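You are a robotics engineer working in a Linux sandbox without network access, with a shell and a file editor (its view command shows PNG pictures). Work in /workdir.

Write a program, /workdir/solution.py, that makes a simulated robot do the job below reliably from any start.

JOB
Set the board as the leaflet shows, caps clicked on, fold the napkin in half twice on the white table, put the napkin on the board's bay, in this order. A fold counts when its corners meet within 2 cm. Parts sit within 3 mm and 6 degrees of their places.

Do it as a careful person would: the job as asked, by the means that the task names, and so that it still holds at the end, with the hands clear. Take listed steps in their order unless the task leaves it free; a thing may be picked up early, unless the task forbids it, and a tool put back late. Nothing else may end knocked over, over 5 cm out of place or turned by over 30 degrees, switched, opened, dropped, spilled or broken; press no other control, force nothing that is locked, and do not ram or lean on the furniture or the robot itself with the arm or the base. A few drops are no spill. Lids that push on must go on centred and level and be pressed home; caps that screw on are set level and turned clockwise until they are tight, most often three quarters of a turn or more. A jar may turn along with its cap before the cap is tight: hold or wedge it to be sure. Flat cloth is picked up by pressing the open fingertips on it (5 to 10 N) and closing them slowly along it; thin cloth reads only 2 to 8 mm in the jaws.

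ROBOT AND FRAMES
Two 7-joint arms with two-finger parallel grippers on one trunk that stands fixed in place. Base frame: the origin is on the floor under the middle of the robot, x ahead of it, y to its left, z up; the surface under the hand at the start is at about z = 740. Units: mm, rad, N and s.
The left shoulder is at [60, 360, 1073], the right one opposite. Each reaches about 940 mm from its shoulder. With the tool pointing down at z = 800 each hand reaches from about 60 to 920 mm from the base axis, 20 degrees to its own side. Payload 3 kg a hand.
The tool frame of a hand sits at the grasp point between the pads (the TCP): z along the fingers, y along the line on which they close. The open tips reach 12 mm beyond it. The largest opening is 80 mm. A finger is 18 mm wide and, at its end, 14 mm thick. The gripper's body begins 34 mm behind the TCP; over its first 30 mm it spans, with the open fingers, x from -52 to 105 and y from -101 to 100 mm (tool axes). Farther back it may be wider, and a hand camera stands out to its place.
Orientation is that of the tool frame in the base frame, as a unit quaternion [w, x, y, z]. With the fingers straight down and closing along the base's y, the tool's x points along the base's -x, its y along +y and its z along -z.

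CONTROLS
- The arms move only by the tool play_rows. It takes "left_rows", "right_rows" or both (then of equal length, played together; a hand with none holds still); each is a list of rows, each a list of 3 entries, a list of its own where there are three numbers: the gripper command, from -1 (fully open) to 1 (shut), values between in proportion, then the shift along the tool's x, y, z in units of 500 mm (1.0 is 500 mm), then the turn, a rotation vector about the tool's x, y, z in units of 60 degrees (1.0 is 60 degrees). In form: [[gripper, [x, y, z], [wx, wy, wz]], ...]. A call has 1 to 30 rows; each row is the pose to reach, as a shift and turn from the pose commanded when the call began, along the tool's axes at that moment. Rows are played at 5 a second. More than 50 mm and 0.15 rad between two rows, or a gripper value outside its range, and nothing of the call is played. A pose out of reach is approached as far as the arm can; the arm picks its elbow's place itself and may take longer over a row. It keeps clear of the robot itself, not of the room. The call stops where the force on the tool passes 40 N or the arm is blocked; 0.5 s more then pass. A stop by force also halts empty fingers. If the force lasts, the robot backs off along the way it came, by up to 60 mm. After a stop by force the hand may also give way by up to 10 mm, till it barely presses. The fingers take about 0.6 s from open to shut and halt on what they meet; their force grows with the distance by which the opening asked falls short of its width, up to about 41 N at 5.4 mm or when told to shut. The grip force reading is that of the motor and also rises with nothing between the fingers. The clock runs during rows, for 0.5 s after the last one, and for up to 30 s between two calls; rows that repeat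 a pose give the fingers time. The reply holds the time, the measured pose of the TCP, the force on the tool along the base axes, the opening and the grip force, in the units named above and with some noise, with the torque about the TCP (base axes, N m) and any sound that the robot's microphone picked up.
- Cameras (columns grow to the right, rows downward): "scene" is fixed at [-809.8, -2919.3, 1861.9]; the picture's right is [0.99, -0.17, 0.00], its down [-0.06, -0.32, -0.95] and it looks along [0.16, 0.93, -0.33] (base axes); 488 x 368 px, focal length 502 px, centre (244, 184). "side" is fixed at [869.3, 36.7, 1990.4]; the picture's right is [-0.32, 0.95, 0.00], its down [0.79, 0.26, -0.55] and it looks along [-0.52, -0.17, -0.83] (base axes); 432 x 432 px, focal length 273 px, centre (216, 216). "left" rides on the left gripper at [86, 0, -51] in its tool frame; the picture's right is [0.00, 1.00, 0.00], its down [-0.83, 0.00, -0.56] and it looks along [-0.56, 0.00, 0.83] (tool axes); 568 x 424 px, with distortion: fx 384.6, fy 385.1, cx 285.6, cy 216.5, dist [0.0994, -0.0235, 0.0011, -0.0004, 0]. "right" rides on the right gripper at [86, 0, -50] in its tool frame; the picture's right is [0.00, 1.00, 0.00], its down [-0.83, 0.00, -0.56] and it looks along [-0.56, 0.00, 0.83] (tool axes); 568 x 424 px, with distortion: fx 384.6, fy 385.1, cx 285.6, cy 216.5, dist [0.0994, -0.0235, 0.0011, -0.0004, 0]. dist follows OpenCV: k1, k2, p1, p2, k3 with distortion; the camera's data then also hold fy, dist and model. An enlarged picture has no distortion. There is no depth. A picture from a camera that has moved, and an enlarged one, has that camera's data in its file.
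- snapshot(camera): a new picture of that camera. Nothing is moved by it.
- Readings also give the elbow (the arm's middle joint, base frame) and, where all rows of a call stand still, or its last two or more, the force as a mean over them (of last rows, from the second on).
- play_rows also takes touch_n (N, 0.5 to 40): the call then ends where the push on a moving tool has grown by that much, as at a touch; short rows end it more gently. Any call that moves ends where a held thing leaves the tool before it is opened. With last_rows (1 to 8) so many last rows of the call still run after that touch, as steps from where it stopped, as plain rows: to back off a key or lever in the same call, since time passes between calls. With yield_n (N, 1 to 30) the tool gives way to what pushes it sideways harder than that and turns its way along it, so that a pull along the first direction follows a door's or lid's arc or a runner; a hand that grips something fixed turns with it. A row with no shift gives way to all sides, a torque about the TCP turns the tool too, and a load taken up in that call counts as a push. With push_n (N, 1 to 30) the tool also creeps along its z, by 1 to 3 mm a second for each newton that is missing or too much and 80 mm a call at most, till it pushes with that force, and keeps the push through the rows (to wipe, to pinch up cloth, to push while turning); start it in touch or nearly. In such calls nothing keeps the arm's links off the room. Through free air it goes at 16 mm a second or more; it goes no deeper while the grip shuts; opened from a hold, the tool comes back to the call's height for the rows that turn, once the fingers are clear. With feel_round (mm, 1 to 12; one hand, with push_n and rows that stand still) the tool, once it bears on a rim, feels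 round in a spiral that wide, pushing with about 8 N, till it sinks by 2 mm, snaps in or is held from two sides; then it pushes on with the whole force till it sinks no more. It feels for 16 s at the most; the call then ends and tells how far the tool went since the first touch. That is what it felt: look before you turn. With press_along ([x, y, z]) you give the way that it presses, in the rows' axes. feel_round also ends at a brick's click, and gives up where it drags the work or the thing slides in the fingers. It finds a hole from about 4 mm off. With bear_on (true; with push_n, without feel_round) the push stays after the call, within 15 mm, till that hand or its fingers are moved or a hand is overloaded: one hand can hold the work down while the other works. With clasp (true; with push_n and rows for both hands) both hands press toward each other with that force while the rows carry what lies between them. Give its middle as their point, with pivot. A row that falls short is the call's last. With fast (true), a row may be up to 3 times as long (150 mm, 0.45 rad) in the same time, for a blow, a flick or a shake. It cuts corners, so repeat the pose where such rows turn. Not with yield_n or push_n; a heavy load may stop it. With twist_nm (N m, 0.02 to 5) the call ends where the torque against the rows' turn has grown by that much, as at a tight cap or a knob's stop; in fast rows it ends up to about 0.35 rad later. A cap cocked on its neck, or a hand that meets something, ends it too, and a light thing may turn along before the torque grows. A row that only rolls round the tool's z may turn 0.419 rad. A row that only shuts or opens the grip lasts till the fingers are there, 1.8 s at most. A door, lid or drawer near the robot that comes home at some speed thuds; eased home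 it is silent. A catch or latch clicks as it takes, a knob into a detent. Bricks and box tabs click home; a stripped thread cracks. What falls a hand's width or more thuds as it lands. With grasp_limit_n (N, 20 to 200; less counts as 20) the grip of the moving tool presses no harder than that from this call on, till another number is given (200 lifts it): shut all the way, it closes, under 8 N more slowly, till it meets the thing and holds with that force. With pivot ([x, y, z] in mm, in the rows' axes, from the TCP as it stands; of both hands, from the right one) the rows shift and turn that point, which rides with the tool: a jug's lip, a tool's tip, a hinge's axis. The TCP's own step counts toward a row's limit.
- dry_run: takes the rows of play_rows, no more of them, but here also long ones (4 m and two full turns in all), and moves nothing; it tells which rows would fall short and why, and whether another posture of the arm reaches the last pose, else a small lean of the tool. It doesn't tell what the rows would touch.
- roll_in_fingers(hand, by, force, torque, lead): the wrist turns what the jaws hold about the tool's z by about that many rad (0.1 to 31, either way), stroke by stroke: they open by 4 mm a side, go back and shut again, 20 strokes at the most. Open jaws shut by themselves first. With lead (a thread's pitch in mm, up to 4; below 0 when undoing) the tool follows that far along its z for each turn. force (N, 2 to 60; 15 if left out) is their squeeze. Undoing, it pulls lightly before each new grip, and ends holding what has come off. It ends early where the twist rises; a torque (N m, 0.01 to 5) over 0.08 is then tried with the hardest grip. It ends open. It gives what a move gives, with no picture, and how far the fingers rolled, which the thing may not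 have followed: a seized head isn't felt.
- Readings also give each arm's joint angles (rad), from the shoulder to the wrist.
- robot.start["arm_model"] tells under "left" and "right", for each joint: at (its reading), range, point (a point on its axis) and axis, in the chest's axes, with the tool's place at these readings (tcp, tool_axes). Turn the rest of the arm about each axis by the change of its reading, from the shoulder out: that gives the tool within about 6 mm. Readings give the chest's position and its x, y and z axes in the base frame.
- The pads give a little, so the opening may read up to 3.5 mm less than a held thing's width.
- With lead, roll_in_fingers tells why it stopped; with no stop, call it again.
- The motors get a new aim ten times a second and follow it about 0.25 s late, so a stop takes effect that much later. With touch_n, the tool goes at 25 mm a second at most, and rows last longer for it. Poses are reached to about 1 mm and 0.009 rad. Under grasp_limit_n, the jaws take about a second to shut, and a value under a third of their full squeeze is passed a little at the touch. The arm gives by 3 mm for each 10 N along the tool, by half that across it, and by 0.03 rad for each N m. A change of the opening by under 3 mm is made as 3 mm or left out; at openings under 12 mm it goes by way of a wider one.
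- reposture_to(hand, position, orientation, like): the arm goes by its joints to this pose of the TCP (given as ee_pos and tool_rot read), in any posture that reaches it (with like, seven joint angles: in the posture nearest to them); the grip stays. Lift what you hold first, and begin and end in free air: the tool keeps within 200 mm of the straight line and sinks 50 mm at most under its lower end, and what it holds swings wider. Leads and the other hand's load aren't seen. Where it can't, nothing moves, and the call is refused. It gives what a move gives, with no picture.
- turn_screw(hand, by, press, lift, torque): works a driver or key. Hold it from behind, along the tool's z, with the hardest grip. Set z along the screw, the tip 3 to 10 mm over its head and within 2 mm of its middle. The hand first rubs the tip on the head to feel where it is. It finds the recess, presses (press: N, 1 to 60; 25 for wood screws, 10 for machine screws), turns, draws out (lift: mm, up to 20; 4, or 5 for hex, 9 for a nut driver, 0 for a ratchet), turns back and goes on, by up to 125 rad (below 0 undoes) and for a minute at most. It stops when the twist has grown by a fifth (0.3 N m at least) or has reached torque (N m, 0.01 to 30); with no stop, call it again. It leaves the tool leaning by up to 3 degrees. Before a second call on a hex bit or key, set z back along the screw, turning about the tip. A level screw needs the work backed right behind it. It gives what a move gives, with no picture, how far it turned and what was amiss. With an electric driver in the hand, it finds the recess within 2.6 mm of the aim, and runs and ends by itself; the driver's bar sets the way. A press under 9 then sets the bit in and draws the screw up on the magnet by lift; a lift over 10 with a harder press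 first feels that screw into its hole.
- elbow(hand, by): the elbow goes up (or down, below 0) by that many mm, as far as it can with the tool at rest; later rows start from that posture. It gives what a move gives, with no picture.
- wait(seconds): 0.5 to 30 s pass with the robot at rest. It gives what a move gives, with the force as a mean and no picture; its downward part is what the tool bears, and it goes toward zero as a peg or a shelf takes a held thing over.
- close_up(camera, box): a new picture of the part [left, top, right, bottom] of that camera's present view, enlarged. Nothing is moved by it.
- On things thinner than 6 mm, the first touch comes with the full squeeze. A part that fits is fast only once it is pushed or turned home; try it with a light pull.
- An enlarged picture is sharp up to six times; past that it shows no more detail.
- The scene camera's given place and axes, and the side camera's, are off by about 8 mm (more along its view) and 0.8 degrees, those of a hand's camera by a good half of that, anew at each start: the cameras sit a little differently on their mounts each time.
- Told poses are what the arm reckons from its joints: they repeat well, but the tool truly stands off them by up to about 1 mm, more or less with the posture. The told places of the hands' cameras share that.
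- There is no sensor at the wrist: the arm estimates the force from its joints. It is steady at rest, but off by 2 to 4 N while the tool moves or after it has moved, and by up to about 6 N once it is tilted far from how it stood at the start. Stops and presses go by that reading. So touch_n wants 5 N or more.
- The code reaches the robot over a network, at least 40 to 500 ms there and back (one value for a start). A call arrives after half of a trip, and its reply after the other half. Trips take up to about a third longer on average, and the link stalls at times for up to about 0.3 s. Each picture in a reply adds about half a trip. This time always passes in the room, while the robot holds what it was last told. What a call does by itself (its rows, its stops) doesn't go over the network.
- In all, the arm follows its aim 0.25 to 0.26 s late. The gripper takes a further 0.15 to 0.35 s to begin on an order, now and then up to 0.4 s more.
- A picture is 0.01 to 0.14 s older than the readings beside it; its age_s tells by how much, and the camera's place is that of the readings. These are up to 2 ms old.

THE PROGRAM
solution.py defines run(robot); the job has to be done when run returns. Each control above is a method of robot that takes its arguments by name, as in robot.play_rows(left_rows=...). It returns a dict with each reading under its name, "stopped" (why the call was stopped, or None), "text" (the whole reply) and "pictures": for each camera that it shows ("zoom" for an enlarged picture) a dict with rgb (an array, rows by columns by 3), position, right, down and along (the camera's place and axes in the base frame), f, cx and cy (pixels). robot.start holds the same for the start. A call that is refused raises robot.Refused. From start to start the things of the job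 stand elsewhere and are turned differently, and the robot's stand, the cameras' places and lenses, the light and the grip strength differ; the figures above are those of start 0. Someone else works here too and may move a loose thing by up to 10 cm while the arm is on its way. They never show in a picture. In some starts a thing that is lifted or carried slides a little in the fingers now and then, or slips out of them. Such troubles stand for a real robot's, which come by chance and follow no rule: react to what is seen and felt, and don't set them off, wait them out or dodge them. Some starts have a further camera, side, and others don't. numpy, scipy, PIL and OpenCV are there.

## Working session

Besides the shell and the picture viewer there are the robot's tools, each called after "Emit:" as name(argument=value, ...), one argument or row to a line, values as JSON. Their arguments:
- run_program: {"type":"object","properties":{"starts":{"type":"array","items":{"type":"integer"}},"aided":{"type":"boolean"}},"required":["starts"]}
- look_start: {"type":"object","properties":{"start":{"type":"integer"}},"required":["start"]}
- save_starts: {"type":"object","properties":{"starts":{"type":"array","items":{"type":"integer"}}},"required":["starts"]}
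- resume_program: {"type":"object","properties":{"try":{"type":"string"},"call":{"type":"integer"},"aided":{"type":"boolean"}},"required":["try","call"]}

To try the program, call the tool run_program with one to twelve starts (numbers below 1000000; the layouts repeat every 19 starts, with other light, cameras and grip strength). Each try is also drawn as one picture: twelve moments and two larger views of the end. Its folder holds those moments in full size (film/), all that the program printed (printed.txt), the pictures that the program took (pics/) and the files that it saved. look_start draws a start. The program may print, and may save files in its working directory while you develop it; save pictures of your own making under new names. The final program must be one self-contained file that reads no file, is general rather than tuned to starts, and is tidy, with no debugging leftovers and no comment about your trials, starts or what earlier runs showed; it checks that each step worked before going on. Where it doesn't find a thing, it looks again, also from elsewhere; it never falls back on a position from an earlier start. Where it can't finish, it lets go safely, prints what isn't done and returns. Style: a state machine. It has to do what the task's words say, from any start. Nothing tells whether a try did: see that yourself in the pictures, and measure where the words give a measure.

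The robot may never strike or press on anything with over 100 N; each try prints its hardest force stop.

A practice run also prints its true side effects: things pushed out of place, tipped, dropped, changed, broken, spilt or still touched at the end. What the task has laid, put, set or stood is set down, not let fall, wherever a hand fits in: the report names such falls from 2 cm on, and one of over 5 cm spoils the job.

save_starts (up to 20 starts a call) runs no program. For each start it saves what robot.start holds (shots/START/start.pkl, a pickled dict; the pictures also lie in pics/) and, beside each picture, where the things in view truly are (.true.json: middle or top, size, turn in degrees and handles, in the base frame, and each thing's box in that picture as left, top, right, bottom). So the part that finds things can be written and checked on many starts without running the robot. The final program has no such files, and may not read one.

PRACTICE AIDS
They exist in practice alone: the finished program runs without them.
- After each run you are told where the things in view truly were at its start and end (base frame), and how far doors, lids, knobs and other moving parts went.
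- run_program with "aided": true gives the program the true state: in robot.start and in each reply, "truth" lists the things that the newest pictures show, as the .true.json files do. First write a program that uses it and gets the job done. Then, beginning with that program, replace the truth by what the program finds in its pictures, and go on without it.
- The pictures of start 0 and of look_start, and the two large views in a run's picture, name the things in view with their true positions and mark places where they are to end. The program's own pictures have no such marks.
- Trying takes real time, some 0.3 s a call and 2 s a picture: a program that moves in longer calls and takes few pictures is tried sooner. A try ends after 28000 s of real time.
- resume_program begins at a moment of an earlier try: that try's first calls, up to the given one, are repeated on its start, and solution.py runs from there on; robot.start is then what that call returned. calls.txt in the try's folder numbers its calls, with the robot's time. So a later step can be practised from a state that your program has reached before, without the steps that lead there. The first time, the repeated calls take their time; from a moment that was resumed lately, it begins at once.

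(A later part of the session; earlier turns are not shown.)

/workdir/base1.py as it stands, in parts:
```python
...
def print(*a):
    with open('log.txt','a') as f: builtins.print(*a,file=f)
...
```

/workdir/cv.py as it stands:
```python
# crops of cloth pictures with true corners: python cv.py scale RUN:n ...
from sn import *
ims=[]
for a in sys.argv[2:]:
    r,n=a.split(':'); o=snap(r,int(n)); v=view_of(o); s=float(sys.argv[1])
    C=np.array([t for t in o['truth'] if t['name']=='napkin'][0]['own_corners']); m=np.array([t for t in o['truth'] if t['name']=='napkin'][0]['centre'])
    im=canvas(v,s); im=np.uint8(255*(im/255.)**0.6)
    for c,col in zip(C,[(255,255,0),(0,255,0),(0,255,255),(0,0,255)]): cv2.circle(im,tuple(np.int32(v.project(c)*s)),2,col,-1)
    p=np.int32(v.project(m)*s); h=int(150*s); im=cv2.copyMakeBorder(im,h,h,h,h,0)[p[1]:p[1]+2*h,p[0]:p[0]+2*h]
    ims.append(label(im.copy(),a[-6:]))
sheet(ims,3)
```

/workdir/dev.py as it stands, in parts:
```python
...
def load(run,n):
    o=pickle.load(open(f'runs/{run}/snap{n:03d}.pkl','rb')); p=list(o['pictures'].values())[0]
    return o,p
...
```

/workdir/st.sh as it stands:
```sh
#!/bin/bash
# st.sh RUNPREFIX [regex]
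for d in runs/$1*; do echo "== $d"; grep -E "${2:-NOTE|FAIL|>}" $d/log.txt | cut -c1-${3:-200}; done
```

Emit:
run_program(
  starts=[670,672,691,710,663,665,671,682,684,689,690,701],
  aided=true,
)

```text
start 670: the program ran to its end; ended at 190 s after 115 calls; force stops 0; side effects: none; picture: runs/038_start670/film.png
truly, at the start (base frame, mm): small martini glass middle [817.0, 171.0, 796.0], turned 115.0 degrees; copper cup middle [769.0, -1.0, 761.0], turned -139.0 degrees; olive dish middle [547.0, -333.0, 753.0], turned -118.0 degrees; vermouth atomiser middle [438.0, -355.0, 778.0], turned -178.0 degrees; small carafe middle [777.0, -99.0, 784.0], turned 155.0 degrees; carafe stopper middle [727.0, 289.0, 752.0], turned 71.0 degrees; atomiser cap middle [782.0, 162.0, 752.0], turned 30.0 degrees; napkin middle [517.0, 113.0, 740.0], its own corners [[362.0, 224.0, 741.0], [402.0, -32.0, 742.0], [662.0, 5.0, 741.0], [622.0, 262.0, 741.0]], 100% lying open; white table top [725.0, 410.0, 740.0], turned 90.0 degrees; board's bay top [500.0, -160.0, 753.0], turned -90.0 degrees; small holder middle [717.0, 124.0, 746.0], turned -83.0 degrees; martini board middle [565.0, -160.0, 751.0], turned -90.0 degrees; lemon bitters bottle middle [575.0, -495.0, 792.0], turned 12.0 degrees; green t-shirt middle [554.0, 601.0, 753.0], its own corners (two of the hem, then the upper outer ends) [[748.0, 376.0, 742.0], [749.0, 797.0, 741.0], [429.0, 855.0, 752.0], [444.0, 368.0, 776.0]], the middle of its top edge [417.0, 612.0, 743.0], 45% lying open; plum bitters bottle middle [657.0, -495.0, 792.0], turned 12.0 degrees
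truly, at the end (base frame, mm): small martini glass middle [817.0, 171.0, 796.0], turned 115.0 degrees; copper cup middle [769.0, -1.0, 761.0], turned -139.0 degrees; olive dish middle [547.0, -333.0, 753.0], turned -118.0 degrees; vermouth atomiser middle [622.0, -233.0, 791.0], turned -166.0 degrees; small carafe middle [777.0, -99.0, 784.0], turned 155.0 degrees; carafe stopper middle [727.0, 289.0, 752.0], turned 71.0 degrees; atomiser cap middle [782.0, 162.0, 752.0], turned 30.0 degrees; napkin middle [517.0, 113.0, 740.0], its own corners [[362.0, 224.0, 741.0], [402.0, -32.0, 742.0], [662.0, 5.0, 741.0], [622.0, 262.0, 741.0]], 100% lying open; white table top [725.0, 410.0, 740.0], turned 90.0 degrees; board's bay top [500.0, -160.0, 753.0], turned -90.0 degrees; small holder middle [717.0, 124.0, 746.0], turned -83.0 degrees; red dust cap middle [462.0, -570.0, 757.0], turned 90.0 degrees; yellow dust cap middle [462.0, -620.0, 757.0], turned 90.0 degrees; green dasher middle [514.0, -570.0, 772.0], turned 90.0 degrees; blue dust cap middle [462.0, -520.0, 757.0], turned 90.0 degrees; purple dasher middle [514.0, -620.0, 772.0], turned 90.0 degrees
fetch: no hand gets at the cap
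fetch: no hand gets at the cap
fetch: no hand gets at the cap
fetch: no hand gets at the cap

start 672: the program ran to its end; ended at 277 s after 155 calls; force stops 0; side effects: none; picture: runs/038_start672/film.png
truly, at the start (base frame, mm): small martini glass middle [716.0, 170.0, 796.0], turned 74.0 degrees; copper cup middle [680.0, 8.0, 761.0], turned 87.0 degrees; olive dish middle [425.0, -388.0, 753.0], turned -1.0 degrees; vermouth atomiser middle [556.0, -375.0, 778.0], turned 139.0 degrees; small carafe middle [633.0, -383.0, 784.0], turned -142.0 degrees; atomiser cap middle [588.0, 165.0, 750.0], turned -163.0 degrees; napkin middle [406.0, 65.0, 740.0], its own corners [[285.0, 212.0, 741.0], [259.0, -47.0, 742.0], [520.0, -76.0, 741.0], [546.0, 182.0, 741.0]], 100% lying open; white table top [625.0, 360.0, 740.0], turned 90.0 degrees; board's bay top [400.0, -210.0, 753.0], turned -90.0 degrees; small holder middle [603.0, 88.0, 746.0], turned -77.0 degrees; martini board middle [465.0, -210.0, 751.0], turned -90.0 degrees; lemon bitters bottle middle [475.0, -545.0, 792.0], turned 12.0 degrees; plum bitters bottle middle [557.0, -545.0, 792.0], turned 12.0 degrees; orange bitters bottle middle [640.0, -545.0, 792.0], turned 0.0 degrees; leaflet middle [841.0, -189.0, 873.0], turned -93.0 degrees
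truly, at the end (base frame, mm): small martini glass middle [716.0, 170.0, 796.0], turned 74.0 degrees; copper cup middle [680.0, 8.0, 761.0], turned 87.0 degrees; olive dish middle [425.0, -388.0, 753.0], turned -1.0 degrees; vermouth atomiser middle [524.0, -284.0, 791.0], turned 150.0 degrees; small carafe middle [633.0, -383.0, 784.0], turned -142.0 degrees; atomiser cap middle [524.0, -284.0, 823.0], turned -162.0 degrees; napkin middle [406.0, 65.0, 740.0], its own corners [[285.0, 212.0, 741.0], [259.0, -47.0, 742.0], [520.0, -76.0, 741.0], [546.0, 182.0, 741.0]], 100% lying open; white table top [625.0, 360.0, 740.0], turned 90.0 degrees; board's bay top [400.0, -210.0, 753.0], turned -90.0 degrees; martini board middle [465.0, -210.0, 751.0], turned -90.0 degrees; plum bitters bottle middle [557.0, -545.0, 792.0], turned 12.0 degrees; green t-shirt middle [454.0, 551.0, 753.0], its own corners (two of the hem, then the upper outer ends) [[648.0, 326.0, 742.0], [649.0, 746.0, 741.0], [329.0, 805.0, 752.0], [344.0, 318.0, 776.0]], the middle of its top edge [317.0, 562.0, 743.0], 45% lying open; lemon bitters bottle middle [475.0, -545.0, 792.0], turned 12.0 degrees; orange bitters bottle middle [640.0, -545.0, 792.0], turned 0.0 degrees; leaflet middle [841.0, -189.0, 873.0], turned -93.0 degrees; small holder middle [603.0, 88.0, 746.0], turned -77.0 degrees

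start 691: the program ran to its end; ended at 312 s after 169 calls; force stops 6, the hardest at 40 N; side effects: none; picture: runs/038_start691/film.png
truly, at the start (base frame, mm): small martini glass middle [716.0, 170.0, 796.0], turned 74.0 degrees; copper cup middle [680.0, 8.0, 761.0], turned 87.0 degrees; olive dish middle [425.0, -388.0, 753.0], turned -1.0 degrees; vermouth atomiser middle [556.0, -375.0, 778.0], turned 139.0 degrees; small carafe middle [633.0, -383.0, 784.0], turned -142.0 degrees; carafe stopper middle [531.0, 210.0, 752.0], turned 172.0 degrees; atomiser cap middle [588.0, 165.0, 750.0], turned -163.0 degrees; napkin middle [406.0, 65.0, 740.0], its own corners [[285.0, 212.0, 741.0], [259.0, -47.0, 742.0], [520.0, -76.0, 741.0], [546.0, 182.0, 741.0]], 100% lying open; white table top [625.0, 360.0, 740.0], turned 90.0 degrees; board's bay top [400.0, -210.0, 753.0], turned -90.0 degrees; martini board middle [465.0, -210.0, 751.0], turned -90.0 degrees; small holder middle [603.0, 88.0, 746.0], turned -77.0 degrees; lemon bitters bottle middle [475.0, -545.0, 792.0], turned 12.0 degrees; plum bitters bottle middle [557.0, -545.0, 792.0], turned 12.0 degrees; orange bitters bottle middle [640.0, -545.0, 792.0], turned 0.0 degrees
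truly, at the end (base frame, mm): small martini glass middle [716.0, 170.0, 796.0], turned 74.0 degrees; copper cup middle [680.0, 8.0, 761.0], turned 87.0 degrees; olive dish middle [425.0, -388.0, 753.0], turned -1.0 degrees; vermouth atomiser middle [556.0, -375.0, 778.0], turned 139.0 degrees; small carafe middle [633.0, -383.0, 784.0], turned -142.0 degrees; napkin middle [405.0, -210.0, 759.0], its own corners [[377.0, -130.0, 761.0], [380.0, -120.0, 754.0], [384.0, -130.0, 755.0], [385.0, -131.0, 756.0]], 26% lying open; white table top [625.0, 360.0, 740.0], turned 90.0 degrees; board's bay top [400.0, -210.0, 753.0], turned -90.0 degrees; martini board middle [465.0, -210.0, 751.0], turned -90.0 degrees; lemon bitters bottle middle [475.0, -545.0, 792.0], turned 12.0 degrees; orange dasher middle [414.0, -570.0, 772.0], turned 90.0 degrees; green dasher middle [414.0, -620.0, 772.0], turned 90.0 degrees; blue dust cap middle [362.0, -570.0, 757.0], turned 90.0 degrees; purple dasher middle [414.0, -670.0, 772.0], turned 90.0 degrees; red dust cap middle [362.0, -620.0, 757.0], turned 90.0 degrees; plum bitters bottle middle [557.0, -545.0, 792.0], turned 12.0 degrees
pinch_middle: the fingers did not take one clean pleat

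start 710: the program ran to its end; ended at 260 s after 135 calls; force stops 2, the hardest at 40 N; side effects: mb napkin is still touched; picture: runs/038_start710/film.png
truly, at the start (base frame, mm): small martini glass middle [716.0, 170.0, 796.0], turned 74.0 degrees; copper cup middle [680.0, 8.0, 761.0], turned 87.0 degrees; olive dish middle [425.0, -388.0, 753.0], turned -1.0 degrees; vermouth atomiser middle [556.0, -375.0, 778.0], turned 139.0 degrees; small carafe middle [633.0, -384.0, 784.0], turned -142.0 degrees; carafe stopper middle [531.0, 210.0, 752.0], turned 172.0 degrees; atomiser cap middle [588.0, 165.0, 750.0], turned -163.0 degrees; napkin middle [406.0, 64.0, 740.0], its own corners [[285.0, 212.0, 741.0], [259.0, -47.0, 742.0], [520.0, -77.0, 741.0], [546.0, 182.0, 741.0]], 100% lying open; white table top [625.0, 360.0, 740.0], turned 90.0 degrees; board's bay top [400.0, -210.0, 753.0], turned -90.0 degrees; small holder middle [603.0, 88.0, 746.0], turned -77.0 degrees; martini board middle [465.0, -210.0, 751.0], turned -90.0 degrees; lemon bitters bottle middle [475.0, -545.0, 792.0], turned 12.0 degrees; plum bitters bottle middle [557.0, -545.0, 792.0], turned 12.0 degrees; orange bitters bottle middle [640.0, -545.0, 792.0], turned 0.0 degrees; leaflet middle [841.0, -189.0, 873.0], turned -93.0 degrees
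truly, at the end (base frame, mm): small martini glass middle [716.0, 170.0, 796.0], turned 74.0 degrees; copper cup middle [680.0, 8.0, 761.0], turned 87.0 degrees; olive dish middle [425.0, -388.0, 753.0], turned -1.0 degrees; vermouth atomiser middle [556.0, -375.0, 778.0], turned 139.0 degrees; small carafe middle [633.0, -384.0, 784.0], turned -142.0 degrees; napkin middle [404.0, 65.0, 741.0], its own corners [[291.0, 215.0, 741.0], [253.0, -38.0, 742.0], [509.0, -80.0, 741.0], [549.0, 173.0, 741.0]], 100% lying open; white table top [625.0, 360.0, 740.0], turned 90.0 degrees; board's bay top [400.0, -210.0, 753.0], turned -90.0 degrees; martini board middle [465.0, -210.0, 751.0], turned -90.0 degrees; small holder middle [603.0, 88.0, 746.0], turned -77.0 degrees; green t-shirt middle [454.0, 551.0, 753.0], its own corners (two of the hem, then the upper outer ends) [[649.0, 326.0, 742.0], [649.0, 746.0, 741.0], [329.0, 805.0, 752.0], [344.0, 318.0, 776.0]], the middle of its top edge [317.0, 561.0, 743.0], 45% lying open
pinch_middle: the fingers did not take one clean pleat
pinch_middle: the fingers did not take one clean pleat
pinch_middle: the fingers did not take one clean pleat

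start 663: the program ran to its end; ended at 358 s after 185 calls; force stops 0; side effects: none; picture: runs/038_start663/film.png
truly, at the start (base frame, mm): small martini glass middle [758.0, 90.0, 796.0], turned 47.0 degrees; copper cup middle [646.0, 294.0, 761.0], turned 114.0 degrees; olive dish middle [359.0, -368.0, 753.0], turned 112.0 degrees; vermouth atomiser middle [708.0, -418.0, 778.0], turned 26.0 degrees; small carafe middle [433.0, -362.0, 784.0], turned 0.0 degrees; carafe stopper middle [641.0, 171.0, 752.0], turned 93.0 degrees; atomiser cap middle [642.0, 218.0, 752.0], turned 118.0 degrees; napkin middle [461.0, 66.0, 740.0], its own corners [[313.0, 186.0, 741.0], [340.0, -73.0, 742.0], [601.0, -49.0, 741.0], [575.0, 209.0, 741.0]], 100% lying open; white table top [675.0, 360.0, 740.0], turned 90.0 degrees; board's bay top [450.0, -210.0, 753.0], turned -90.0 degrees; martini board middle [515.0, -210.0, 751.0], turned -90.0 degrees; small holder middle [660.0, 54.0, 746.0], turned -90.0 degrees; lemon bitters bottle middle [525.0, -545.0, 792.0], turned 12.0 degrees; plum bitters bottle middle [607.0, -545.0, 792.0], turned 12.0 degrees; orange bitters bottle middle [690.0, -545.0, 792.0], turned 0.0 degrees
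truly, at the end (base frame, mm): small martini glass middle [758.0, 90.0, 796.0], turned 47.0 degrees; copper cup middle [646.0, 294.0, 761.0], turned 114.0 degrees; olive dish middle [359.0, -368.0, 753.0], turned 112.0 degrees; vermouth atomiser middle [708.0, -418.0, 778.0], turned 26.0 degrees; small carafe middle [433.0, -362.0, 784.0], turned 0.0 degrees; napkin middle [459.0, -208.0, 759.0], its own corners [[427.0, -126.0, 764.0], [443.0, -126.0, 754.0], [441.0, -128.0, 755.0], [437.0, -126.0, 754.0]], 26% lying open; board's bay top [450.0, -210.0, 753.0], turned -90.0 degrees; martini board middle [515.0, -210.0, 751.0], turned -90.0 degrees; orange dasher middle [464.0, -570.0, 772.0], turned 90.0 degrees; green dasher middle [464.0, -620.0, 772.0], turned 90.0 degrees; lemon bitters bottle middle [525.0, -545.0, 792.0], turned 12.0 degrees; blue dust cap middle [412.0, -570.0, 757.0], turned 90.0 degrees; red dust cap middle [412.0, -620.0, 757.0], turned 90.0 degrees; purple dasher middle [464.0, -670.0, 772.0], turned 90.0 degrees; yellow dust cap middle [412.0, -670.0, 757.0], turned 90.0 degrees; red dasher middle [464.0, -720.0, 772.0], turned 90.0 degrees
pinch_middle: the fingers did not take one clean pleat
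pinch_end: the fingers did not take both layers cleanly

start 665: the program ran to its end; ended at 361 s after 191 calls; force stops 0; side effects: none; picture: runs/038_start665/film.png
truly, at the start (base frame, mm): small martini glass middle [675.0, 222.0, 796.0], turned 63.0 degrees; copper cup middle [652.0, -3.0, 761.0], turned 176.0 degrees; olive dish middle [451.0, -311.0, 753.0], turned 174.0 degrees; vermouth atomiser middle [384.0, -330.0, 778.0], turned -99.0 degrees; small carafe middle [777.0, -339.0, 784.0], turned -33.0 degrees; carafe stopper middle [765.0, 179.0, 752.0], turned 30.0 degrees; atomiser cap middle [721.0, -190.0, 752.0], turned -12.0 degrees; napkin middle [478.0, 105.0, 740.0], its own corners [[345.0, 241.0, 741.0], [341.0, -19.0, 742.0], [604.0, -26.0, 741.0], [608.0, 234.0, 741.0]], 100% lying open; white table top [675.0, 410.0, 740.0], turned 90.0 degrees; board's bay top [450.0, -160.0, 753.0], turned -90.0 degrees; plum bitters bottle middle [607.0, -495.0, 792.0], turned 12.0 degrees; small holder middle [660.0, 104.0, 746.0], turned -90.0 degrees; orange bitters bottle middle [690.0, -495.0, 792.0], turned 0.0 degrees; lemon bitters bottle middle [525.0, -495.0, 792.0], turned 12.0 degrees; martini board middle [515.0, -160.0, 751.0], turned -90.0 degrees; leaflet middle [927.0, -136.0, 873.0], turned -91.0 degrees
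truly, at the end (base frame, mm): small martini glass middle [675.0, 222.0, 796.0], turned 63.0 degrees; copper cup middle [652.0, -3.0, 761.0], turned 176.0 degrees; olive dish middle [451.0, -311.0, 753.0], turned 174.0 degrees; vermouth atomiser middle [384.0, -330.0, 778.0], turned -99.0 degrees; small carafe middle [777.0, -339.0, 784.0], turned -33.0 degrees; napkin middle [473.0, -155.0, 759.0], its own corners [[449.0, -79.0, 768.0], [465.0, -68.0, 754.0], [469.0, -72.0, 755.0], [475.0, -67.0, 754.0]], 27% lying open; white table top [675.0, 410.0, 740.0], turned 90.0 degrees; board's bay top [450.0, -160.0, 753.0], turned -90.0 degrees; martini board middle [515.0, -160.0, 751.0], turned -90.0 degrees; green dasher middle [464.0, -570.0, 772.0], turned 90.0 degrees; purple dasher middle [464.0, -620.0, 772.0], turned 90.0 degrees; red dust cap middle [412.0, -570.0, 757.0], turned 90.0 degrees; yellow dust cap middle [412.0, -620.0, 757.0], turned 90.0 degrees; orange dasher middle [464.0, -520.0, 772.0], turned 90.0 degrees; blue dust cap middle [412.0, -520.0, 757.0], turned 90.0 degrees; lemon bitters bottle middle [525.0, -495.0, 792.0], turned 12.0 degrees
pinch_middle: the fingers did not take one clean pleat
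pinch_middle: the fingers did not take one clean pleat

start 671: the program ran to its end; ended at 263 s after 135 calls; force stops 0; side effects: none; picture: runs/038_start671/film.png
truly, at the start (base frame, mm): small martini glass middle [814.0, 233.0, 796.0], turned 113.0 degrees; copper cup middle [731.0, -47.0, 761.0], turned 79.0 degrees; olive dish middle [473.0, -387.0, 753.0], turned 62.0 degrees; vermouth atomiser middle [561.0, -405.0, 778.0], turned 94.0 degrees; small carafe middle [713.0, -374.0, 784.0], turned -126.0 degrees; carafe stopper middle [737.0, 184.0, 752.0], turned 158.0 degrees; atomiser cap middle [798.0, 13.0, 752.0], turned -44.0 degrees; napkin middle [521.0, 95.0, 740.0], its own corners [[396.0, 239.0, 741.0], [377.0, -20.0, 742.0], [639.0, -42.0, 741.0], [658.0, 217.0, 741.0]], 100% lying open; white table top [725.0, 360.0, 740.0], turned 90.0 degrees; board's bay top [500.0, -210.0, 753.0], turned -90.0 degrees; martini board middle [565.0, -210.0, 751.0], turned -90.0 degrees; small holder middle [710.0, 54.0, 746.0], turned -90.0 degrees; lemon bitters bottle middle [575.0, -545.0, 792.0], turned 12.0 degrees; plum bitters bottle middle [657.0, -545.0, 792.0], turned 12.0 degrees
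truly, at the end (base frame, mm): small martini glass middle [814.0, 233.0, 796.0], turned 113.0 degrees; copper cup middle [731.0, -47.0, 761.0], turned 79.0 degrees; olive dish middle [473.0, -387.0, 753.0], turned 62.0 degrees; vermouth atomiser middle [561.0, -405.0, 778.0], turned 94.0 degrees; small carafe middle [713.0, -374.0, 784.0], turned -126.0 degrees; napkin middle [513.0, -201.0, 758.0], its own corners [[483.0, -116.0, 759.0], [496.0, -119.0, 754.0], [494.0, -120.0, 754.0], [492.0, -119.0, 755.0]], 26% lying open; white table top [725.0, 360.0, 740.0], turned 90.0 degrees; board's bay top [500.0, -210.0, 753.0], turned -90.0 degrees; martini board middle [565.0, -210.0, 751.0], turned -90.0 degrees; blue dust cap middle [462.0, -570.0, 757.0], turned 90.0 degrees; red dust cap middle [462.0, -620.0, 757.0], turned 90.0 degrees; orange dasher middle [514.0, -570.0, 772.0], turned 90.0 degrees; green dasher middle [514.0, -620.0, 772.0], turned 90.0 degrees; yellow dust cap middle [462.0, -670.0, 757.0], turned 90.0 degrees; lemon bitters bottle middle [575.0, -545.0, 792.0], turned 12.0 degrees; purple dasher middle [514.0, -670.0, 772.0], turned 90.0 degrees

start 682: the program ran to its end; ended at 279 s after 124 calls; force stops 0; side effects: mb napkin is still touched; picture: runs/038_start682/film.png
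truly, at the start (base frame, mm): small martini glass middle [758.0, 90.0, 796.0], turned 47.0 degrees; copper cup middle [646.0, 294.0, 761.0], turned 114.0 degrees; olive dish middle [359.0, -368.0, 753.0], turned 112.0 degrees; vermouth atomiser middle [708.0, -418.0, 778.0], turned 26.0 degrees; small carafe middle [433.0, -362.0, 784.0], turned 0.0 degrees; carafe stopper middle [641.0, 171.0, 752.0], turned 93.0 degrees; atomiser cap middle [642.0, 218.0, 752.0], turned 118.0 degrees; napkin middle [461.0, 66.0, 740.0], its own corners [[313.0, 186.0, 741.0], [340.0, -73.0, 742.0], [601.0, -49.0, 741.0], [575.0, 209.0, 741.0]], 100% lying open; white table top [675.0, 360.0, 740.0], turned 90.0 degrees; board's bay top [450.0, -210.0, 753.0], turned -90.0 degrees; martini board middle [515.0, -210.0, 751.0], turned -90.0 degrees; small holder middle [660.0, 54.0, 746.0], turned -90.0 degrees; lemon bitters bottle middle [525.0, -545.0, 792.0], turned 12.0 degrees; plum bitters bottle middle [607.0, -545.0, 792.0], turned 12.0 degrees; orange bitters bottle middle [690.0, -545.0, 792.0], turned 0.0 degrees
truly, at the end (base frame, mm): small martini glass middle [758.0, 90.0, 796.0], turned 47.0 degrees; copper cup middle [646.0, 294.0, 761.0], turned 114.0 degrees; olive dish middle [359.0, -368.0, 753.0], turned 112.0 degrees; vermouth atomiser middle [708.0, -418.0, 778.0], turned 26.0 degrees; small carafe middle [433.0, -362.0, 784.0], turned 0.0 degrees; carafe stopper middle [641.0, 171.0, 752.0], turned 93.0 degrees; atomiser cap middle [642.0, 218.0, 752.0], turned 118.0 degrees; napkin middle [448.0, 67.0, 741.0], its own corners [[314.0, 198.0, 741.0], [315.0, -60.0, 742.0], [575.0, -58.0, 741.0], [572.0, 199.0, 741.0]], 100% lying open; white table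 top [675.0, 360.0, 740.0], turned 90.0 degrees; board's bay top [450.0, -210.0, 753.0], turned -90.0 degrees; martini board middle [515.0, -210.0, 751.0], turned -90.0 degrees; small holder middle [660.0, 54.0, 746.0], turned -90.0 degrees; green t-shirt middle [504.0, 551.0, 753.0], its own corners (two of the hem, then the upper outer ends) [[698.0, 326.0, 742.0], [699.0, 746.0, 741.0], [379.0, 805.0, 752.0], [394.0, 318.0, 776.0]], the middle of its top edge [367.0, 562.0, 743.0], 45% lying open
pinch_middle: the fingers did not take one clean pleat
pinch_middle: the fingers did not take one clean pleat
pinch_middle: the fingers did not take one clean pleat

start 684: the program ran to its end; ended at 392 s after 197 calls; force stops 0; side effects: none; picture: runs/038_start684/film.png
truly, at the start (base frame, mm): small martini glass middle [675.0, 222.0, 796.0], turned 63.0 degrees; copper cup middle [652.0, -3.0, 761.0], turned 176.0 degrees; olive dish middle [451.0, -311.0, 753.0], turned 174.0 degrees; vermouth atomiser middle [384.0, -330.0, 778.0], turned -99.0 degrees; small carafe middle [777.0, -339.0, 784.0], turned -33.0 degrees; carafe stopper middle [765.0, 179.0, 752.0], turned 30.0 degrees; atomiser cap middle [721.0, -190.0, 752.0], turned -12.0 degrees; napkin middle [478.0, 105.0, 740.0], its own corners [[345.0, 241.0, 741.0], [341.0, -19.0, 742.0], [604.0, -26.0, 741.0], [608.0, 234.0, 741.0]], 100% lying open; white table top [675.0, 410.0, 740.0], turned 90.0 degrees; board's bay top [450.0, -160.0, 753.0], turned -90.0 degrees; martini board middle [515.0, -160.0, 751.0], turned -90.0 degrees; small holder middle [660.0, 104.0, 746.0], turned -90.0 degrees; lemon bitters bottle middle [525.0, -495.0, 792.0], turned 12.0 degrees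; plum bitters bottle middle [607.0, -495.0, 792.0], turned 12.0 degrees; orange bitters bottle middle [690.0, -495.0, 792.0], turned 0.0 degrees
truly, at the end (base frame, mm): small martini glass middle [675.0, 222.0, 796.0], turned 63.0 degrees; copper cup middle [652.0, -3.0, 761.0], turned 176.0 degrees; olive dish middle [451.0, -311.0, 753.0], turned 174.0 degrees; vermouth atomiser middle [384.0, -330.0, 778.0], turned -99.0 degrees; small carafe middle [777.0, -339.0, 784.0], turned -33.0 degrees; napkin middle [466.0, -163.0, 759.0], its own corners [[442.0, -77.0, 758.0], [460.0, -84.0, 754.0], [458.0, -78.0, 755.0], [457.0, -80.0, 756.0]], 26% lying open; white table top [675.0, 410.0, 740.0], turned 90.0 degrees; board's bay top [450.0, -160.0, 753.0], turned -90.0 degrees; martini board middle [515.0, -160.0, 751.0], turned -90.0 degrees; green dasher middle [464.0, -570.0, 772.0], turned 90.0 degrees; purple dasher middle [464.0, -620.0, 772.0], turned 90.0 degrees; red dust cap middle [412.0, -570.0, 757.0], turned 90.0 degrees; orange dasher middle [464.0, -520.0, 772.0], turned 90.0 degrees; yellow dust cap middle [412.0, -620.0, 757.0], turned 90.0 degrees; blue dust cap middle [412.0, -520.0, 757.0], turned 90.0 degrees; lemon bitters bottle middle [525.0, -495.0, 792.0], turned 12.0 degrees
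pinch_middle: the fingers did not take one clean pleat
pinch_corner: the fingers did not take the corner cleanly

start 689: the program ran to its end; ended at 316 s after 175 calls; force stops 0; side effects: mb napkin is still touched; picture: runs/038_start689/film.png
truly, at the start (base frame, mm): small martini glass middle [817.0, 171.0, 796.0], turned 115.0 degrees; copper cup middle [769.0, -1.0, 761.0], turned -139.0 degrees; olive dish middle [547.0, -333.0, 753.0], turned -118.0 degrees; vermouth atomiser middle [438.0, -355.0, 778.0], turned -178.0 degrees; small carafe middle [777.0, -99.0, 784.0], turned 155.0 degrees; carafe stopper middle [727.0, 289.0, 752.0], turned 71.0 degrees; atomiser cap middle [782.0, 162.0, 752.0], turned 30.0 degrees; napkin middle [517.0, 113.0, 740.0], its own corners [[362.0, 224.0, 741.0], [402.0, -32.0, 742.0], [662.0, 5.0, 741.0], [622.0, 262.0, 741.0]], 100% lying open; white table top [725.0, 410.0, 740.0], turned 90.0 degrees; board's bay top [500.0, -160.0, 753.0], turned -90.0 degrees; martini board middle [565.0, -160.0, 751.0], turned -90.0 degrees; lemon bitters bottle middle [575.0, -495.0, 792.0], turned 12.0 degrees; small holder middle [717.0, 124.0, 746.0], turned -83.0 degrees; plum bitters bottle middle [657.0, -495.0, 792.0], turned 12.0 degrees; orange bitters bottle middle [740.0, -495.0, 792.0], turned 0.0 degrees
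truly, at the end (base frame, mm): small martini glass middle [817.0, 171.0, 796.0], turned 115.0 degrees; copper cup middle [769.0, -1.0, 761.0], turned -139.0 degrees; olive dish middle [547.0, -333.0, 753.0], turned -118.0 degrees; vermouth atomiser middle [438.0, -355.0, 778.0], turned -178.0 degrees; small carafe middle [777.0, -99.0, 784.0], turned 155.0 degrees; napkin middle [506.0, 100.0, 745.0], its own corners [[474.0, 180.0, 746.0], [481.0, 174.0, 741.0], [474.0, 177.0, 741.0], [483.0, 180.0, 742.0]], 25% lying open; white table top [725.0, 410.0, 740.0], turned 90.0 degrees; board's bay top [500.0, -160.0, 753.0], turned -90.0 degrees; martini board middle [565.0, -160.0, 751.0], turned -90.0 degrees; small holder middle [717.0, 124.0, 746.0], turned -83.0 degrees; red dust cap middle [462.0, -570.0, 757.0], turned 90.0 degrees; yellow dust cap middle [462.0, -620.0, 757.0], turned 90.0 degrees; green dasher middle [514.0, -570.0, 772.0], turned 90.0 degrees; blue dust cap middle [462.0, -520.0, 757.0], turned 90.0 degrees; purple dasher middle [514.0, -620.0, 772.0], turned 90.0 degrees; orange dasher middle [514.0, -520.0, 772.0], turned 90.0 degrees
pinch_middle: the fingers did not take one clean pleat
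pinch_corner: the fingers did not take the corner cleanly
pinch_corner: the fingers did not take the corner cleanly

start 690: the program ran to its end; ended at 257 s after 120 calls; force stops 0; side effects: mb napkin is still touched; picture: runs/038_start690/film.png
truly, at the start (base frame, mm): small martini glass middle [814.0, 234.0, 796.0], turned 113.0 degrees; copper cup middle [731.0, -46.0, 761.0], turned 79.0 degrees; olive dish middle [473.0, -387.0, 753.0], turned 62.0 degrees; vermouth atomiser middle [561.0, -405.0, 778.0], turned 94.0 degrees; small carafe middle [714.0, -374.0, 784.0], turned -126.0 degrees; carafe stopper middle [737.0, 184.0, 752.0], turned 158.0 degrees; atomiser cap middle [798.0, 13.0, 752.0], turned -44.0 degrees; napkin middle [521.0, 96.0, 740.0], its own corners [[396.0, 239.0, 741.0], [377.0, -20.0, 742.0], [639.0, -42.0, 741.0], [658.0, 217.0, 741.0]], 100% lying open; white table top [725.0, 360.0, 740.0], turned 90.0 degrees; board's bay top [500.0, -210.0, 753.0], turned -90.0 degrees; martini board middle [565.0, -210.0, 751.0], turned -90.0 degrees; lemon bitters bottle middle [575.0, -545.0, 792.0], turned 12.0 degrees; plum bitters bottle middle [657.0, -545.0, 792.0], turned 12.0 degrees; small holder middle [710.0, 54.0, 746.0], turned -90.0 degrees; orange bitters bottle middle [740.0, -545.0, 792.0], turned 0.0 degrees
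truly, at the end (base frame, mm): small martini glass middle [814.0, 234.0, 796.0], turned 113.0 degrees; copper cup middle [731.0, -46.0, 761.0], turned 79.0 degrees; olive dish middle [473.0, -387.0, 753.0], turned 62.0 degrees; vermouth atomiser middle [561.0, -405.0, 778.0], turned 94.0 degrees; small carafe middle [714.0, -374.0, 784.0], turned -126.0 degrees; napkin middle [509.0, 95.0, 741.0], its own corners [[375.0, 228.0, 741.0], [378.0, -30.0, 742.0], [637.0, -32.0, 741.0], [631.0, 227.0, 741.0]], 100% lying open; white table top [725.0, 360.0, 740.0], turned 90.0 degrees; board's bay top [500.0, -210.0, 753.0], turned -90.0 degrees; martini board middle [565.0, -210.0, 751.0], turned -90.0 degrees; small holder middle [710.0, 54.0, 746.0], turned -90.0 degrees; green t-shirt middle [554.0, 551.0, 753.0], its own corners (two of the hem, then the upper outer ends) [[748.0, 326.0, 742.0], [749.0, 747.0, 741.0], [429.0, 805.0, 752.0], [444.0, 318.0, 776.0]], the middle of its top edge [417.0, 562.0, 743.0], 45% lying open
pinch_middle: the fingers did not take one clean pleat
pinch_middle: the fingers did not take one clean pleat
pinch_middle: the fingers did not take one clean pleat

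start 701: the program ran to its end; ended at 310 s after 164 calls; force stops 0; side effects: none; picture: runs/038_start701/film.png
truly, at the start (base frame, mm): small martini glass middle [758.0, 90.0, 796.0], turned 47.0 degrees; copper cup middle [646.0, 294.0, 761.0], turned 114.0 degrees; olive dish middle [359.0, -368.0, 753.0], turned 112.0 degrees; vermouth atomiser middle [708.0, -418.0, 778.0], turned 26.0 degrees; small carafe middle [433.0, -362.0, 784.0], turned 0.0 degrees; carafe stopper middle [641.0, 171.0, 752.0], turned 93.0 degrees; atomiser cap middle [642.0, 218.0, 752.0], turned 118.0 degrees; napkin middle [461.0, 66.0, 740.0], its own corners [[313.0, 186.0, 741.0], [340.0, -73.0, 742.0], [601.0, -49.0, 741.0], [575.0, 209.0, 741.0]], 100% lying open; white table top [675.0, 360.0, 740.0], turned 90.0 degrees; board's bay top [450.0, -210.0, 753.0], turned -90.0 degrees; martini board middle [515.0, -210.0, 751.0], turned -90.0 degrees; small holder middle [660.0, 54.0, 746.0], turned -90.0 degrees; lemon bitters bottle middle [525.0, -545.0, 792.0], turned 12.0 degrees; plum bitters bottle middle [607.0, -545.0, 792.0], turned 12.0 degrees; orange bitters bottle middle [690.0, -545.0, 792.0], turned 0.0 degrees
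truly, at the end (base frame, mm): small martini glass middle [758.0, 90.0, 796.0], turned 47.0 degrees; copper cup middle [646.0, 294.0, 761.0], turned 114.0 degrees; olive dish middle [359.0, -368.0, 753.0], turned 112.0 degrees; vermouth atomiser middle [708.0, -418.0, 778.0], turned 26.0 degrees; small carafe middle [433.0, -362.0, 784.0], turned 0.0 degrees; napkin middle [459.0, -207.0, 757.0], its own corners [[434.0, -125.0, 756.0], [447.0, -118.0, 754.0], [443.0, -130.0, 755.0], [451.0, -120.0, 755.0]], 28% lying open; white table top [675.0, 360.0, 740.0], turned 90.0 degrees; board's bay top [450.0, -210.0, 753.0], turned -90.0 degrees; martini board middle [515.0, -210.0, 751.0], turned -90.0 degrees; orange dasher middle [464.0, -570.0, 772.0], turned 90.0 degrees; green dasher middle [464.0, -620.0, 772.0], turned 90.0 degrees; lemon bitters bottle middle [525.0, -545.0, 792.0], turned 12.0 degrees; blue dust cap middle [412.0, -570.0, 757.0], turned 90.0 degrees; red dust cap middle [412.0, -620.0, 757.0], turned 90.0 degrees; purple dasher middle [464.0, -670.0, 772.0], turned 90.0 degrees; yellow dust cap middle [412.0, -670.0, 757.0], turned 90.0 degrees
pinch_middle: the fingers did not take one clean pleat
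```

```bash
cd /workdir; python cs.py 038 -v | sed 's/FAIL(the fingers did not take[^)]*)/X/g' | cut -c1-330; for s in 682 710; do awk '/STATE pinch_middle/{p=1} p' runs/038_start$s/log.txt | grep -E "t=" | sed -e 's/T=\[[^]]*\]//g' -e "s/{'grasp_limit_n': 200}//" | cut -c1-170 | sed -n 5,15p; done
```

```text
663 L17 {skew=15,sw=45,dx=20} X w=[2.0,2.0] firs:5 X reco:5 w=6.4 seco:11[-1,4 -5,-1 -3,-3] turn:11[-4,-2 5,-1 3,1] w=3.2 drag:18[-14,2 2,2 -4,2]
665 L0 {skew=15,sw=45,dx=20} X X w=[2.0,2.0] firs:6 !L w=5.1 seco:10[-2,-2 -5,-1 -3,-8] turn:12[-1,2 5,-2 7,5] w=2.6 drag:31[-20,-7 -4,4 6,5]
670 L5 {mode=atomisercap} FAIL(no hand gets at the cap')) FAIL(no hand gets at the cap')) FAIL(no hand gets at the cap')) FAIL(no hand gets at the cap'))
671 L6 {skew=15,sw=45,dx=20} w=[2.3,2.1] firs:4 !L w=5.1 seco:10[0,3 -4,0 -3,-4] turn:12[-6,-1 2,-2 4,2] w=3.4 drag:14[-11,4 2,1 -2,1]
672 L7 {mode=atomisercap} 
682 L17 {skew=15,sw=20,dx=12} X X X
684 L0 {skew=15,sw=20,dx=12} X w=[2.1,1.9] firs:6 !L w=5.1 seco:6[1,2 -5,2 -2,-3] turn:9[-5,-1 3,-4 3,2] X reco:15[-11,0 3,-4 -1,3] turn:20[-17,2 2,-4 -1,3] w=4.9 drag:19[-16,1 2,-6 -1,-2]
689 L5 {skew=15,sw=20,dx=12} X w=[1.9,2.2] firs:6 w=5.4 seco:10[-4,-2 -6,0 -7,-8] turn:12[-1,2 5,-3 10,3] X reco:12[-2,2 5,-3 9,3] X
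690 L6 {skew=15,sw=45,dx=20} X X X
691 L7 {skew=15,sw=45,dx=20} X !F !F !F !F !F !F w=[2.0,2.0] firs:6 w=5.2 seco:7[-7,2 -4,2 -1,-1] turn:5[-1,-4 3,-4 1,0] w=3.2 drag:12[-7,0 -4,10 1,-1]
701 L17 {skew=15,sw=20,dx=12} X w=[2.3,1.9] firs:3 !L w=5.2 seco:11[3,-6 -3,0 -1,-11] turn:10[-2,7 3,-1 6,8] w=2.9 drag:17[-9,5 4,12 8,10]
710 L7 {skew=15,sw=20,dx=12} X !F X !F X
  t=115.0 [2]  r [468.0, -48.2, 760.7] F=[-1.9, -0.6, -0.7]  w=51.9 gf=0.1 l [447.6, 182.7, 760.1] F=[1.4, 1.2, 1.6]  w=51.9 gf=0.0
  t=118.2 [4]  r [467.2, -47.2, 754.4] F=[-1.9, -0.5, -0.4]  w=51.9 gf=0.1 l [447.4, 184.1, 755.5] F=[0.6, 1.0, 1.2]  w=51.9 gf=0.0
  t=120.0 [4]  r [467.2, -47.5, 753.7] F=[-2.3, -0.9, 3.3]  w=51.9 gf=0.0 l [447.2, 183.8, 753.6] F=[0.8, 0.8, 1.6]  w=51.9 gf=0.1
  t=121.9 [4]  r [467.3, -47.5, 753.7] F=[-2.6, -1.1, 4.6]  w=51.9 gf=0.2 l [447.3, 183.7, 753.2] F=[0.5, 0.7, 5.1]  w=51.9 gf=0.5
  t=123.8 [4]  r [467.6, -47.3, 753.6] F=[-4.1, -1.9, 8.9]  w=52.1 gf=0.1 l [447.3, 183.7, 753.2] F=[0.6, 1.6, 6.5]  w=52.1 gf=0.0
  t=125.6 [4]  r [467.7, -47.3, 753.6] F=[-4.3, -1.9, 9.9]  w=52.1 gf=0.6 l [447.6, 183.4, 753.2] F=[0.6, 1.1, 6.9]  w=51.9 gf=0.9
  t=127.4 [4]  r [467.6, -47.3, 753.6] F=[-3.8, -1.8, 8.0]  w=52.1 gf=0.0 l [448.3, 182.9, 753.1] F=[-3.8, 4.0, 22.1]  w=52.2 gf=0.6
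  t=129.2 [4]  r [467.6, -47.3, 753.6] F=[-3.9, -1.8, 8.6]  w=52.1 gf=0.2 l [447.5, 183.0, 753.3] F=[2.3, 1.1, 7.4]  w=51.9 gf=0.0
  t=131.0 [4]  r [467.6, -47.4, 753.6] F=[-2.6, 0.3, 10.1]  w=52.1 gf=0.2 l [447.4, 183.1, 753.3] F=[1.8, 0.7, 6.7]  w=51.9 gf=0.1
  t=132.8 [4]  r [467.5, -47.4, 753.6] F=[-2.5, 0.2, 9.9]  w=52.1 gf=0.5 l [447.4, 183.0, 753.3] F=[1.1, 1.6, 6.4]  w=52.1 gf=0.0
  t=134.6 [4]  r [467.5, -47.4, 753.6] F=[-2.7, -0.2, 9.6]  w=52.1 gf=0.0 l [447.8, 182.9, 753.2] F=[-5.5, 3.0, 25.9]  w=52.4 gf=0.6
  t=112.6 [2]  r [390.1, -46.5, 758.9] F=[0.3, 0.7, 1.0]  w=52.1 gf=0.1 l [416.2, 183.2, 759.7] F=[-0.2, 0.3, -1.4]  w=52.1 gf=0.1
  t=114.7 [4]  r [389.3, -47.7, 755.2] F=[-0.4, -0.3, 1.1]  w=52.1 gf=0.0 l [416.0, 183.9, 755.7] F=[-0.5, -0.8, -2.1]  w=52.1 gf=0.0
  t=116.2 [4]  r [389.3, -47.7, 754.5] F=[-0.8, 0.7, 1.3]  w=52.1 gf=0.1 l [416.1, 183.9, 753.9] F=[-1.1, 1.2, -0.5]  w=52.1 gf=0.0
  t=117.7 [4]  r [389.4, -47.5, 753.9] F=[-0.6, 0.3, 3.1]  w=52.1 gf=0.1 l [416.2, 183.8, 753.6] F=[-0.7, 1.8, 2.2]  w=52.1 gf=0.1
  t=119.4 [4]  r [389.4, -47.5, 753.8] F=[-0.4, -0.1, 4.9]  w=52.1 gf=0.0 l [416.2, 183.8, 753.6] F=[1.6, -0.1, 3.9]  w=52.1 gf=0.1
  t=120.9 [4]  r [389.6, -47.4, 753.7] F=[-1.8, -1.7, 11.8]  w=52.1 gf=0.1 l [416.4, 183.5, 753.7] F=[1.6, 0.2, 3.0]  w=52.1 gf=0.2
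  t=122.4 [4]  r [389.6, -47.4, 753.7] F=[-1.6, -1.5, 10.7]  w=52.1 gf=0.1 l [416.6, 183.4, 753.4] F=[-5.7, 4.7, 33.8]  w=52.1 gf=1.0
  t=123.9 [4]  r [389.6, -47.4, 753.7] F=[-1.6, -1.1, 11.9]  w=52.1 gf=0.1 l [416.3, 183.4, 753.6] F=[1.3, 0.2, 3.9]  w=52.1 gf=0.1
  t=125.4 [4]  r [389.6, -47.3, 753.7] F=[-1.5, -1.2, 10.4]  w=52.1 gf=0.1 l [416.5, 183.1, 753.5] F=[-6.9, 3.4, 32.9]  w=52.1 gf=1.2
  t=126.9 [4]  r [389.6, -47.4, 753.7] F=[-1.9, -1.2, 12.3]  w=52.1 gf=0.2 l [416.1, 183.4, 753.8] F=[0.7, 0.0, 1.9]  w=52.1 gf=0.1
  t=128.4 [4]  r [389.5, -47.4, 753.7] F=[0.4, -1.6, 9.1]  w=52.1 gf=0.1 l [416.3, 183.2, 753.6] F=[0.9, 0.6, 4.4]  w=52.1 gf=0.2
```

```bash
cd /workdir; ./st.sh 038_start67[02] "NOTE|FAIL|>" 230
```

```text
== runs/038_start670
NOTE [ 566.  -159.6    0.2] {'right': array([-1., -2.,  1.,  0., -3., -8.,  2.]), 'left': array([ 1.,  3., -1., -8., -1., -5.,  1.])}
NOTE {'cup': [770, -1], 'carafe': [777, -99], 'stopper': [728, 289], 'glass': [820, 172], 'dish': [548, -333], 'cap': [782, 163], 'atomiser': [440, -355]} [([939.0, -101.0], [99.0, 222.0], -4), ([590.0, 426.0], [53.0, 184.0], 90),
NOTE atomiser right [ 440.  -354.6  789.     0.8    0. ] [ 624.  -233.4  802.    12.6    0. ] True 1
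NOTE approach atomiser [-0.18, -0.27, 0.0] 0.5
NOTE grasp atomiser [0.05, 0.05, 0.0] 0.48
NOTE align atomiser [-0.16, 0.09, 0.05] 0.61 firm [-0.14, -0.3, -0.22] 0.39 slid [-1.17, -0.18, 0.41] -0.14 0.42
NOTE set_down atomiser [-0.15, -0.2, -0.23]
NOTE inspect atomiser [-0.21, 0.21, 0.0] 0.41
NOTE examine cap 0.64 [782.48, 162.05, 752.0] [0.0, 0.0, 1.0] 0.57 [782.73, 161.96, 752.0] [-0.0, -0.0, -1.0] 0.37 [784.47, 163.41, 750.4] [-0.38, -0.93, 0.0]
FAIL fetch Failed('no hand gets at the cap')
FAIL fetch Failed('no hand gets at the cap')
FAIL fetch Failed('no hand gets at the cap')
FAIL fetch Failed('no hand gets at the cap')
== runs/038_start672
NOTE [ 464.8 -208.4    0. ] {'right': array([4., 5., 9., 3., 2., 2., 2.]), 'left': array([-2.,  5., -7.,  2.,  8.,  0., -3.])}
NOTE {'cup': [680, 9], 'carafe': [632, -381], 'stopper': [529, 211], 'glass': [717, 173], 'dish': [424, -386], 'atomiser': [555, -373], 'cap': [587, 171]} [([840.0, -187.0], [99.0, 222.0], -4), ([488.0, 379.0], [184.0, 53.0], 2), 
NOTE atomiser right [ 555.4 -373.4  789.    -1.6    0. ] [ 522.5 -282.4  802.     9.5    0. ] True 0
NOTE approach atomiser [0.27, 0.04, 0.0] 0.43
NOTE grasp atomiser [-0.25, 0.15, 0.0] 0.39
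NOTE align atomiser [0.2, -0.14, 0.01] 0.61 firm [0.02, 0.62, 0.06] 0.35 slid [-0.36, 0.73, 1.01] -0.76 0.38
NOTE set_down atomiser [0.39, 0.23, 7.65]
NOTE align atomiser [-0.1, -0.01, 0.02] 0.61 firm [0.01, 0.21, 0.06] 0.37 slid [-0.44, 0.31, 1.01] -0.73 0.4
NOTE set_down atomiser [-0.21, -0.25, 9.27]
NOTE align atomiser [-0.11, 0.05, 0.01] 0.59 firm [-0.05, 0.03, -0.02] 0.39 slid [-0.41, 0.08, 0.69] -0.66 0.41
NOTE set_down atomiser [-1.06, -0.5, 1.98]
NOTE inspect atomiser [0.21, -0.3, 0.0] 0.42
NOTE examine cap 0.51 [587.73, 166.05, 750.4] [-0.2, 0.98, 0.0] 0.51 [587.67, 166.65, 750.4] [0.2, -0.98, 0.0] 0.5 [587.76, 166.21, 750.4] [-0.17, 0.99, 0.0]
NOTE cap left [586.3 172.9 757.2 -78.2  25. ] [ 396.9 -212.2  776.  -129.1  -49.2] False 72
NOTE approach cap [0.83, -0.34, 0.03] 0.47
NOTE grasp cap [0.08, -0.47, 0.13] 0.51
NOTE align cap [-0.38, -1.98, 0.18] 0.91 firm [0.11, 0.25, 0.01] 0.24 slid [1.57, 0.4, -1.77] 1.21 0.55
NOTE set_down cap [-0.49, -0.9, -0.22]
NOTE examine cap 0.44 [397.0, -208.61, 765.0] [0.0, 0.0, 1.0] 0.4 [397.03, -208.52, 765.0] [-0.0, -0.0, -1.0] 0.28 [398.19, -210.35, 763.4] [-0.35, 0.94, 0.0]
NOTE cap right [ 397.  -208.6  772.    24.2    0. ] [ 522.8 -282.8  830.     9.5    0. ] True 14
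NOTE approach cap [-0.26, 0.0, 0.0] 0.36
NOTE grasp cap [-0.05, -0.19, 0.0] 0.4
NOTE align cap [0.29, 0.12, -0.04] 0.64 [0.35, 0.15, 0.0] 0.4 firm [0.05, 1.2, 0.24] 0.46 slid [-0.1, 1.16, -0.47] 2.1 0.46
     > heard: snap
NOTE set_down cap [1.01, -0.17, 1.14]
NOTE inspect cap [0.3, 0.21, 0.0] 0.43
```

```bash
cd /workdir; for s in 665 663 684 671 701 691; do grep SHOT runs/038_start$s/log.txt | tail -1 | awk -v s=$s '{printf "038_start%s:%s ", s, $2}'; done > /tmp/a; python cv.py 1.5 $(cat /tmp/a); python - <<'E'
import re
for n in range(19):
    import json,glob
    T=json.load(open(glob.glob(f'shots/{n}/pics/*scene.true.json')[0])) if glob.glob(f'shots/{n}/pics/*scene.true.json') else None
    if T is None: print(n, glob.glob(f'shots/{n}/*')); break
    T=T if isinstance(T,list) else T.get('things',T)
    d={t['name']:t for t in T}
    g=lambda k: [round(v) for v in (d[k].get('centre') or d[k].get('middle'))[:2]] if k in d else None
    print(n,g('martini board'),g('napkin'),g('small holder'),end=' | ')
E
```

```text
0 [515, -160] [478, 105] [660, 104] | 1 [565, -110] [528, 155] [710, 154] | 2 [565, -210] [508, 108] None | 3 [665, -60] [628, 205] [810, 204] | 4 [615, -110] [578, 155] [760, 154] | 5 [565, -160] [517, 113] [717, 124] | 6 [565, -210] [521, 96] [710, 54] | 7 [465, -210] [406, 65] [603, 88] | 8 [615, -160] [578, 105] [760, 104] | 9 [615, -110] [578, 155] [760, 154] | 10 [615, -160] [581, 178] [760, 104] | 11 [515, -160] [478, 105] [660, 104] | 12 [565, -10] [528, 255] [710, 254] | 13 [565, -210] [528, 55] [710, 54] | 14 [565, -110] [528, 155] [710, 154] | 15 [615, -160] [578, 105] [760, 104] | 16 [465, -160] [428, 105] [610, 104] | 17 [515, -210] [461, 66] [660, 54] | 18 [615, -60] [573, 264] None | 
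```

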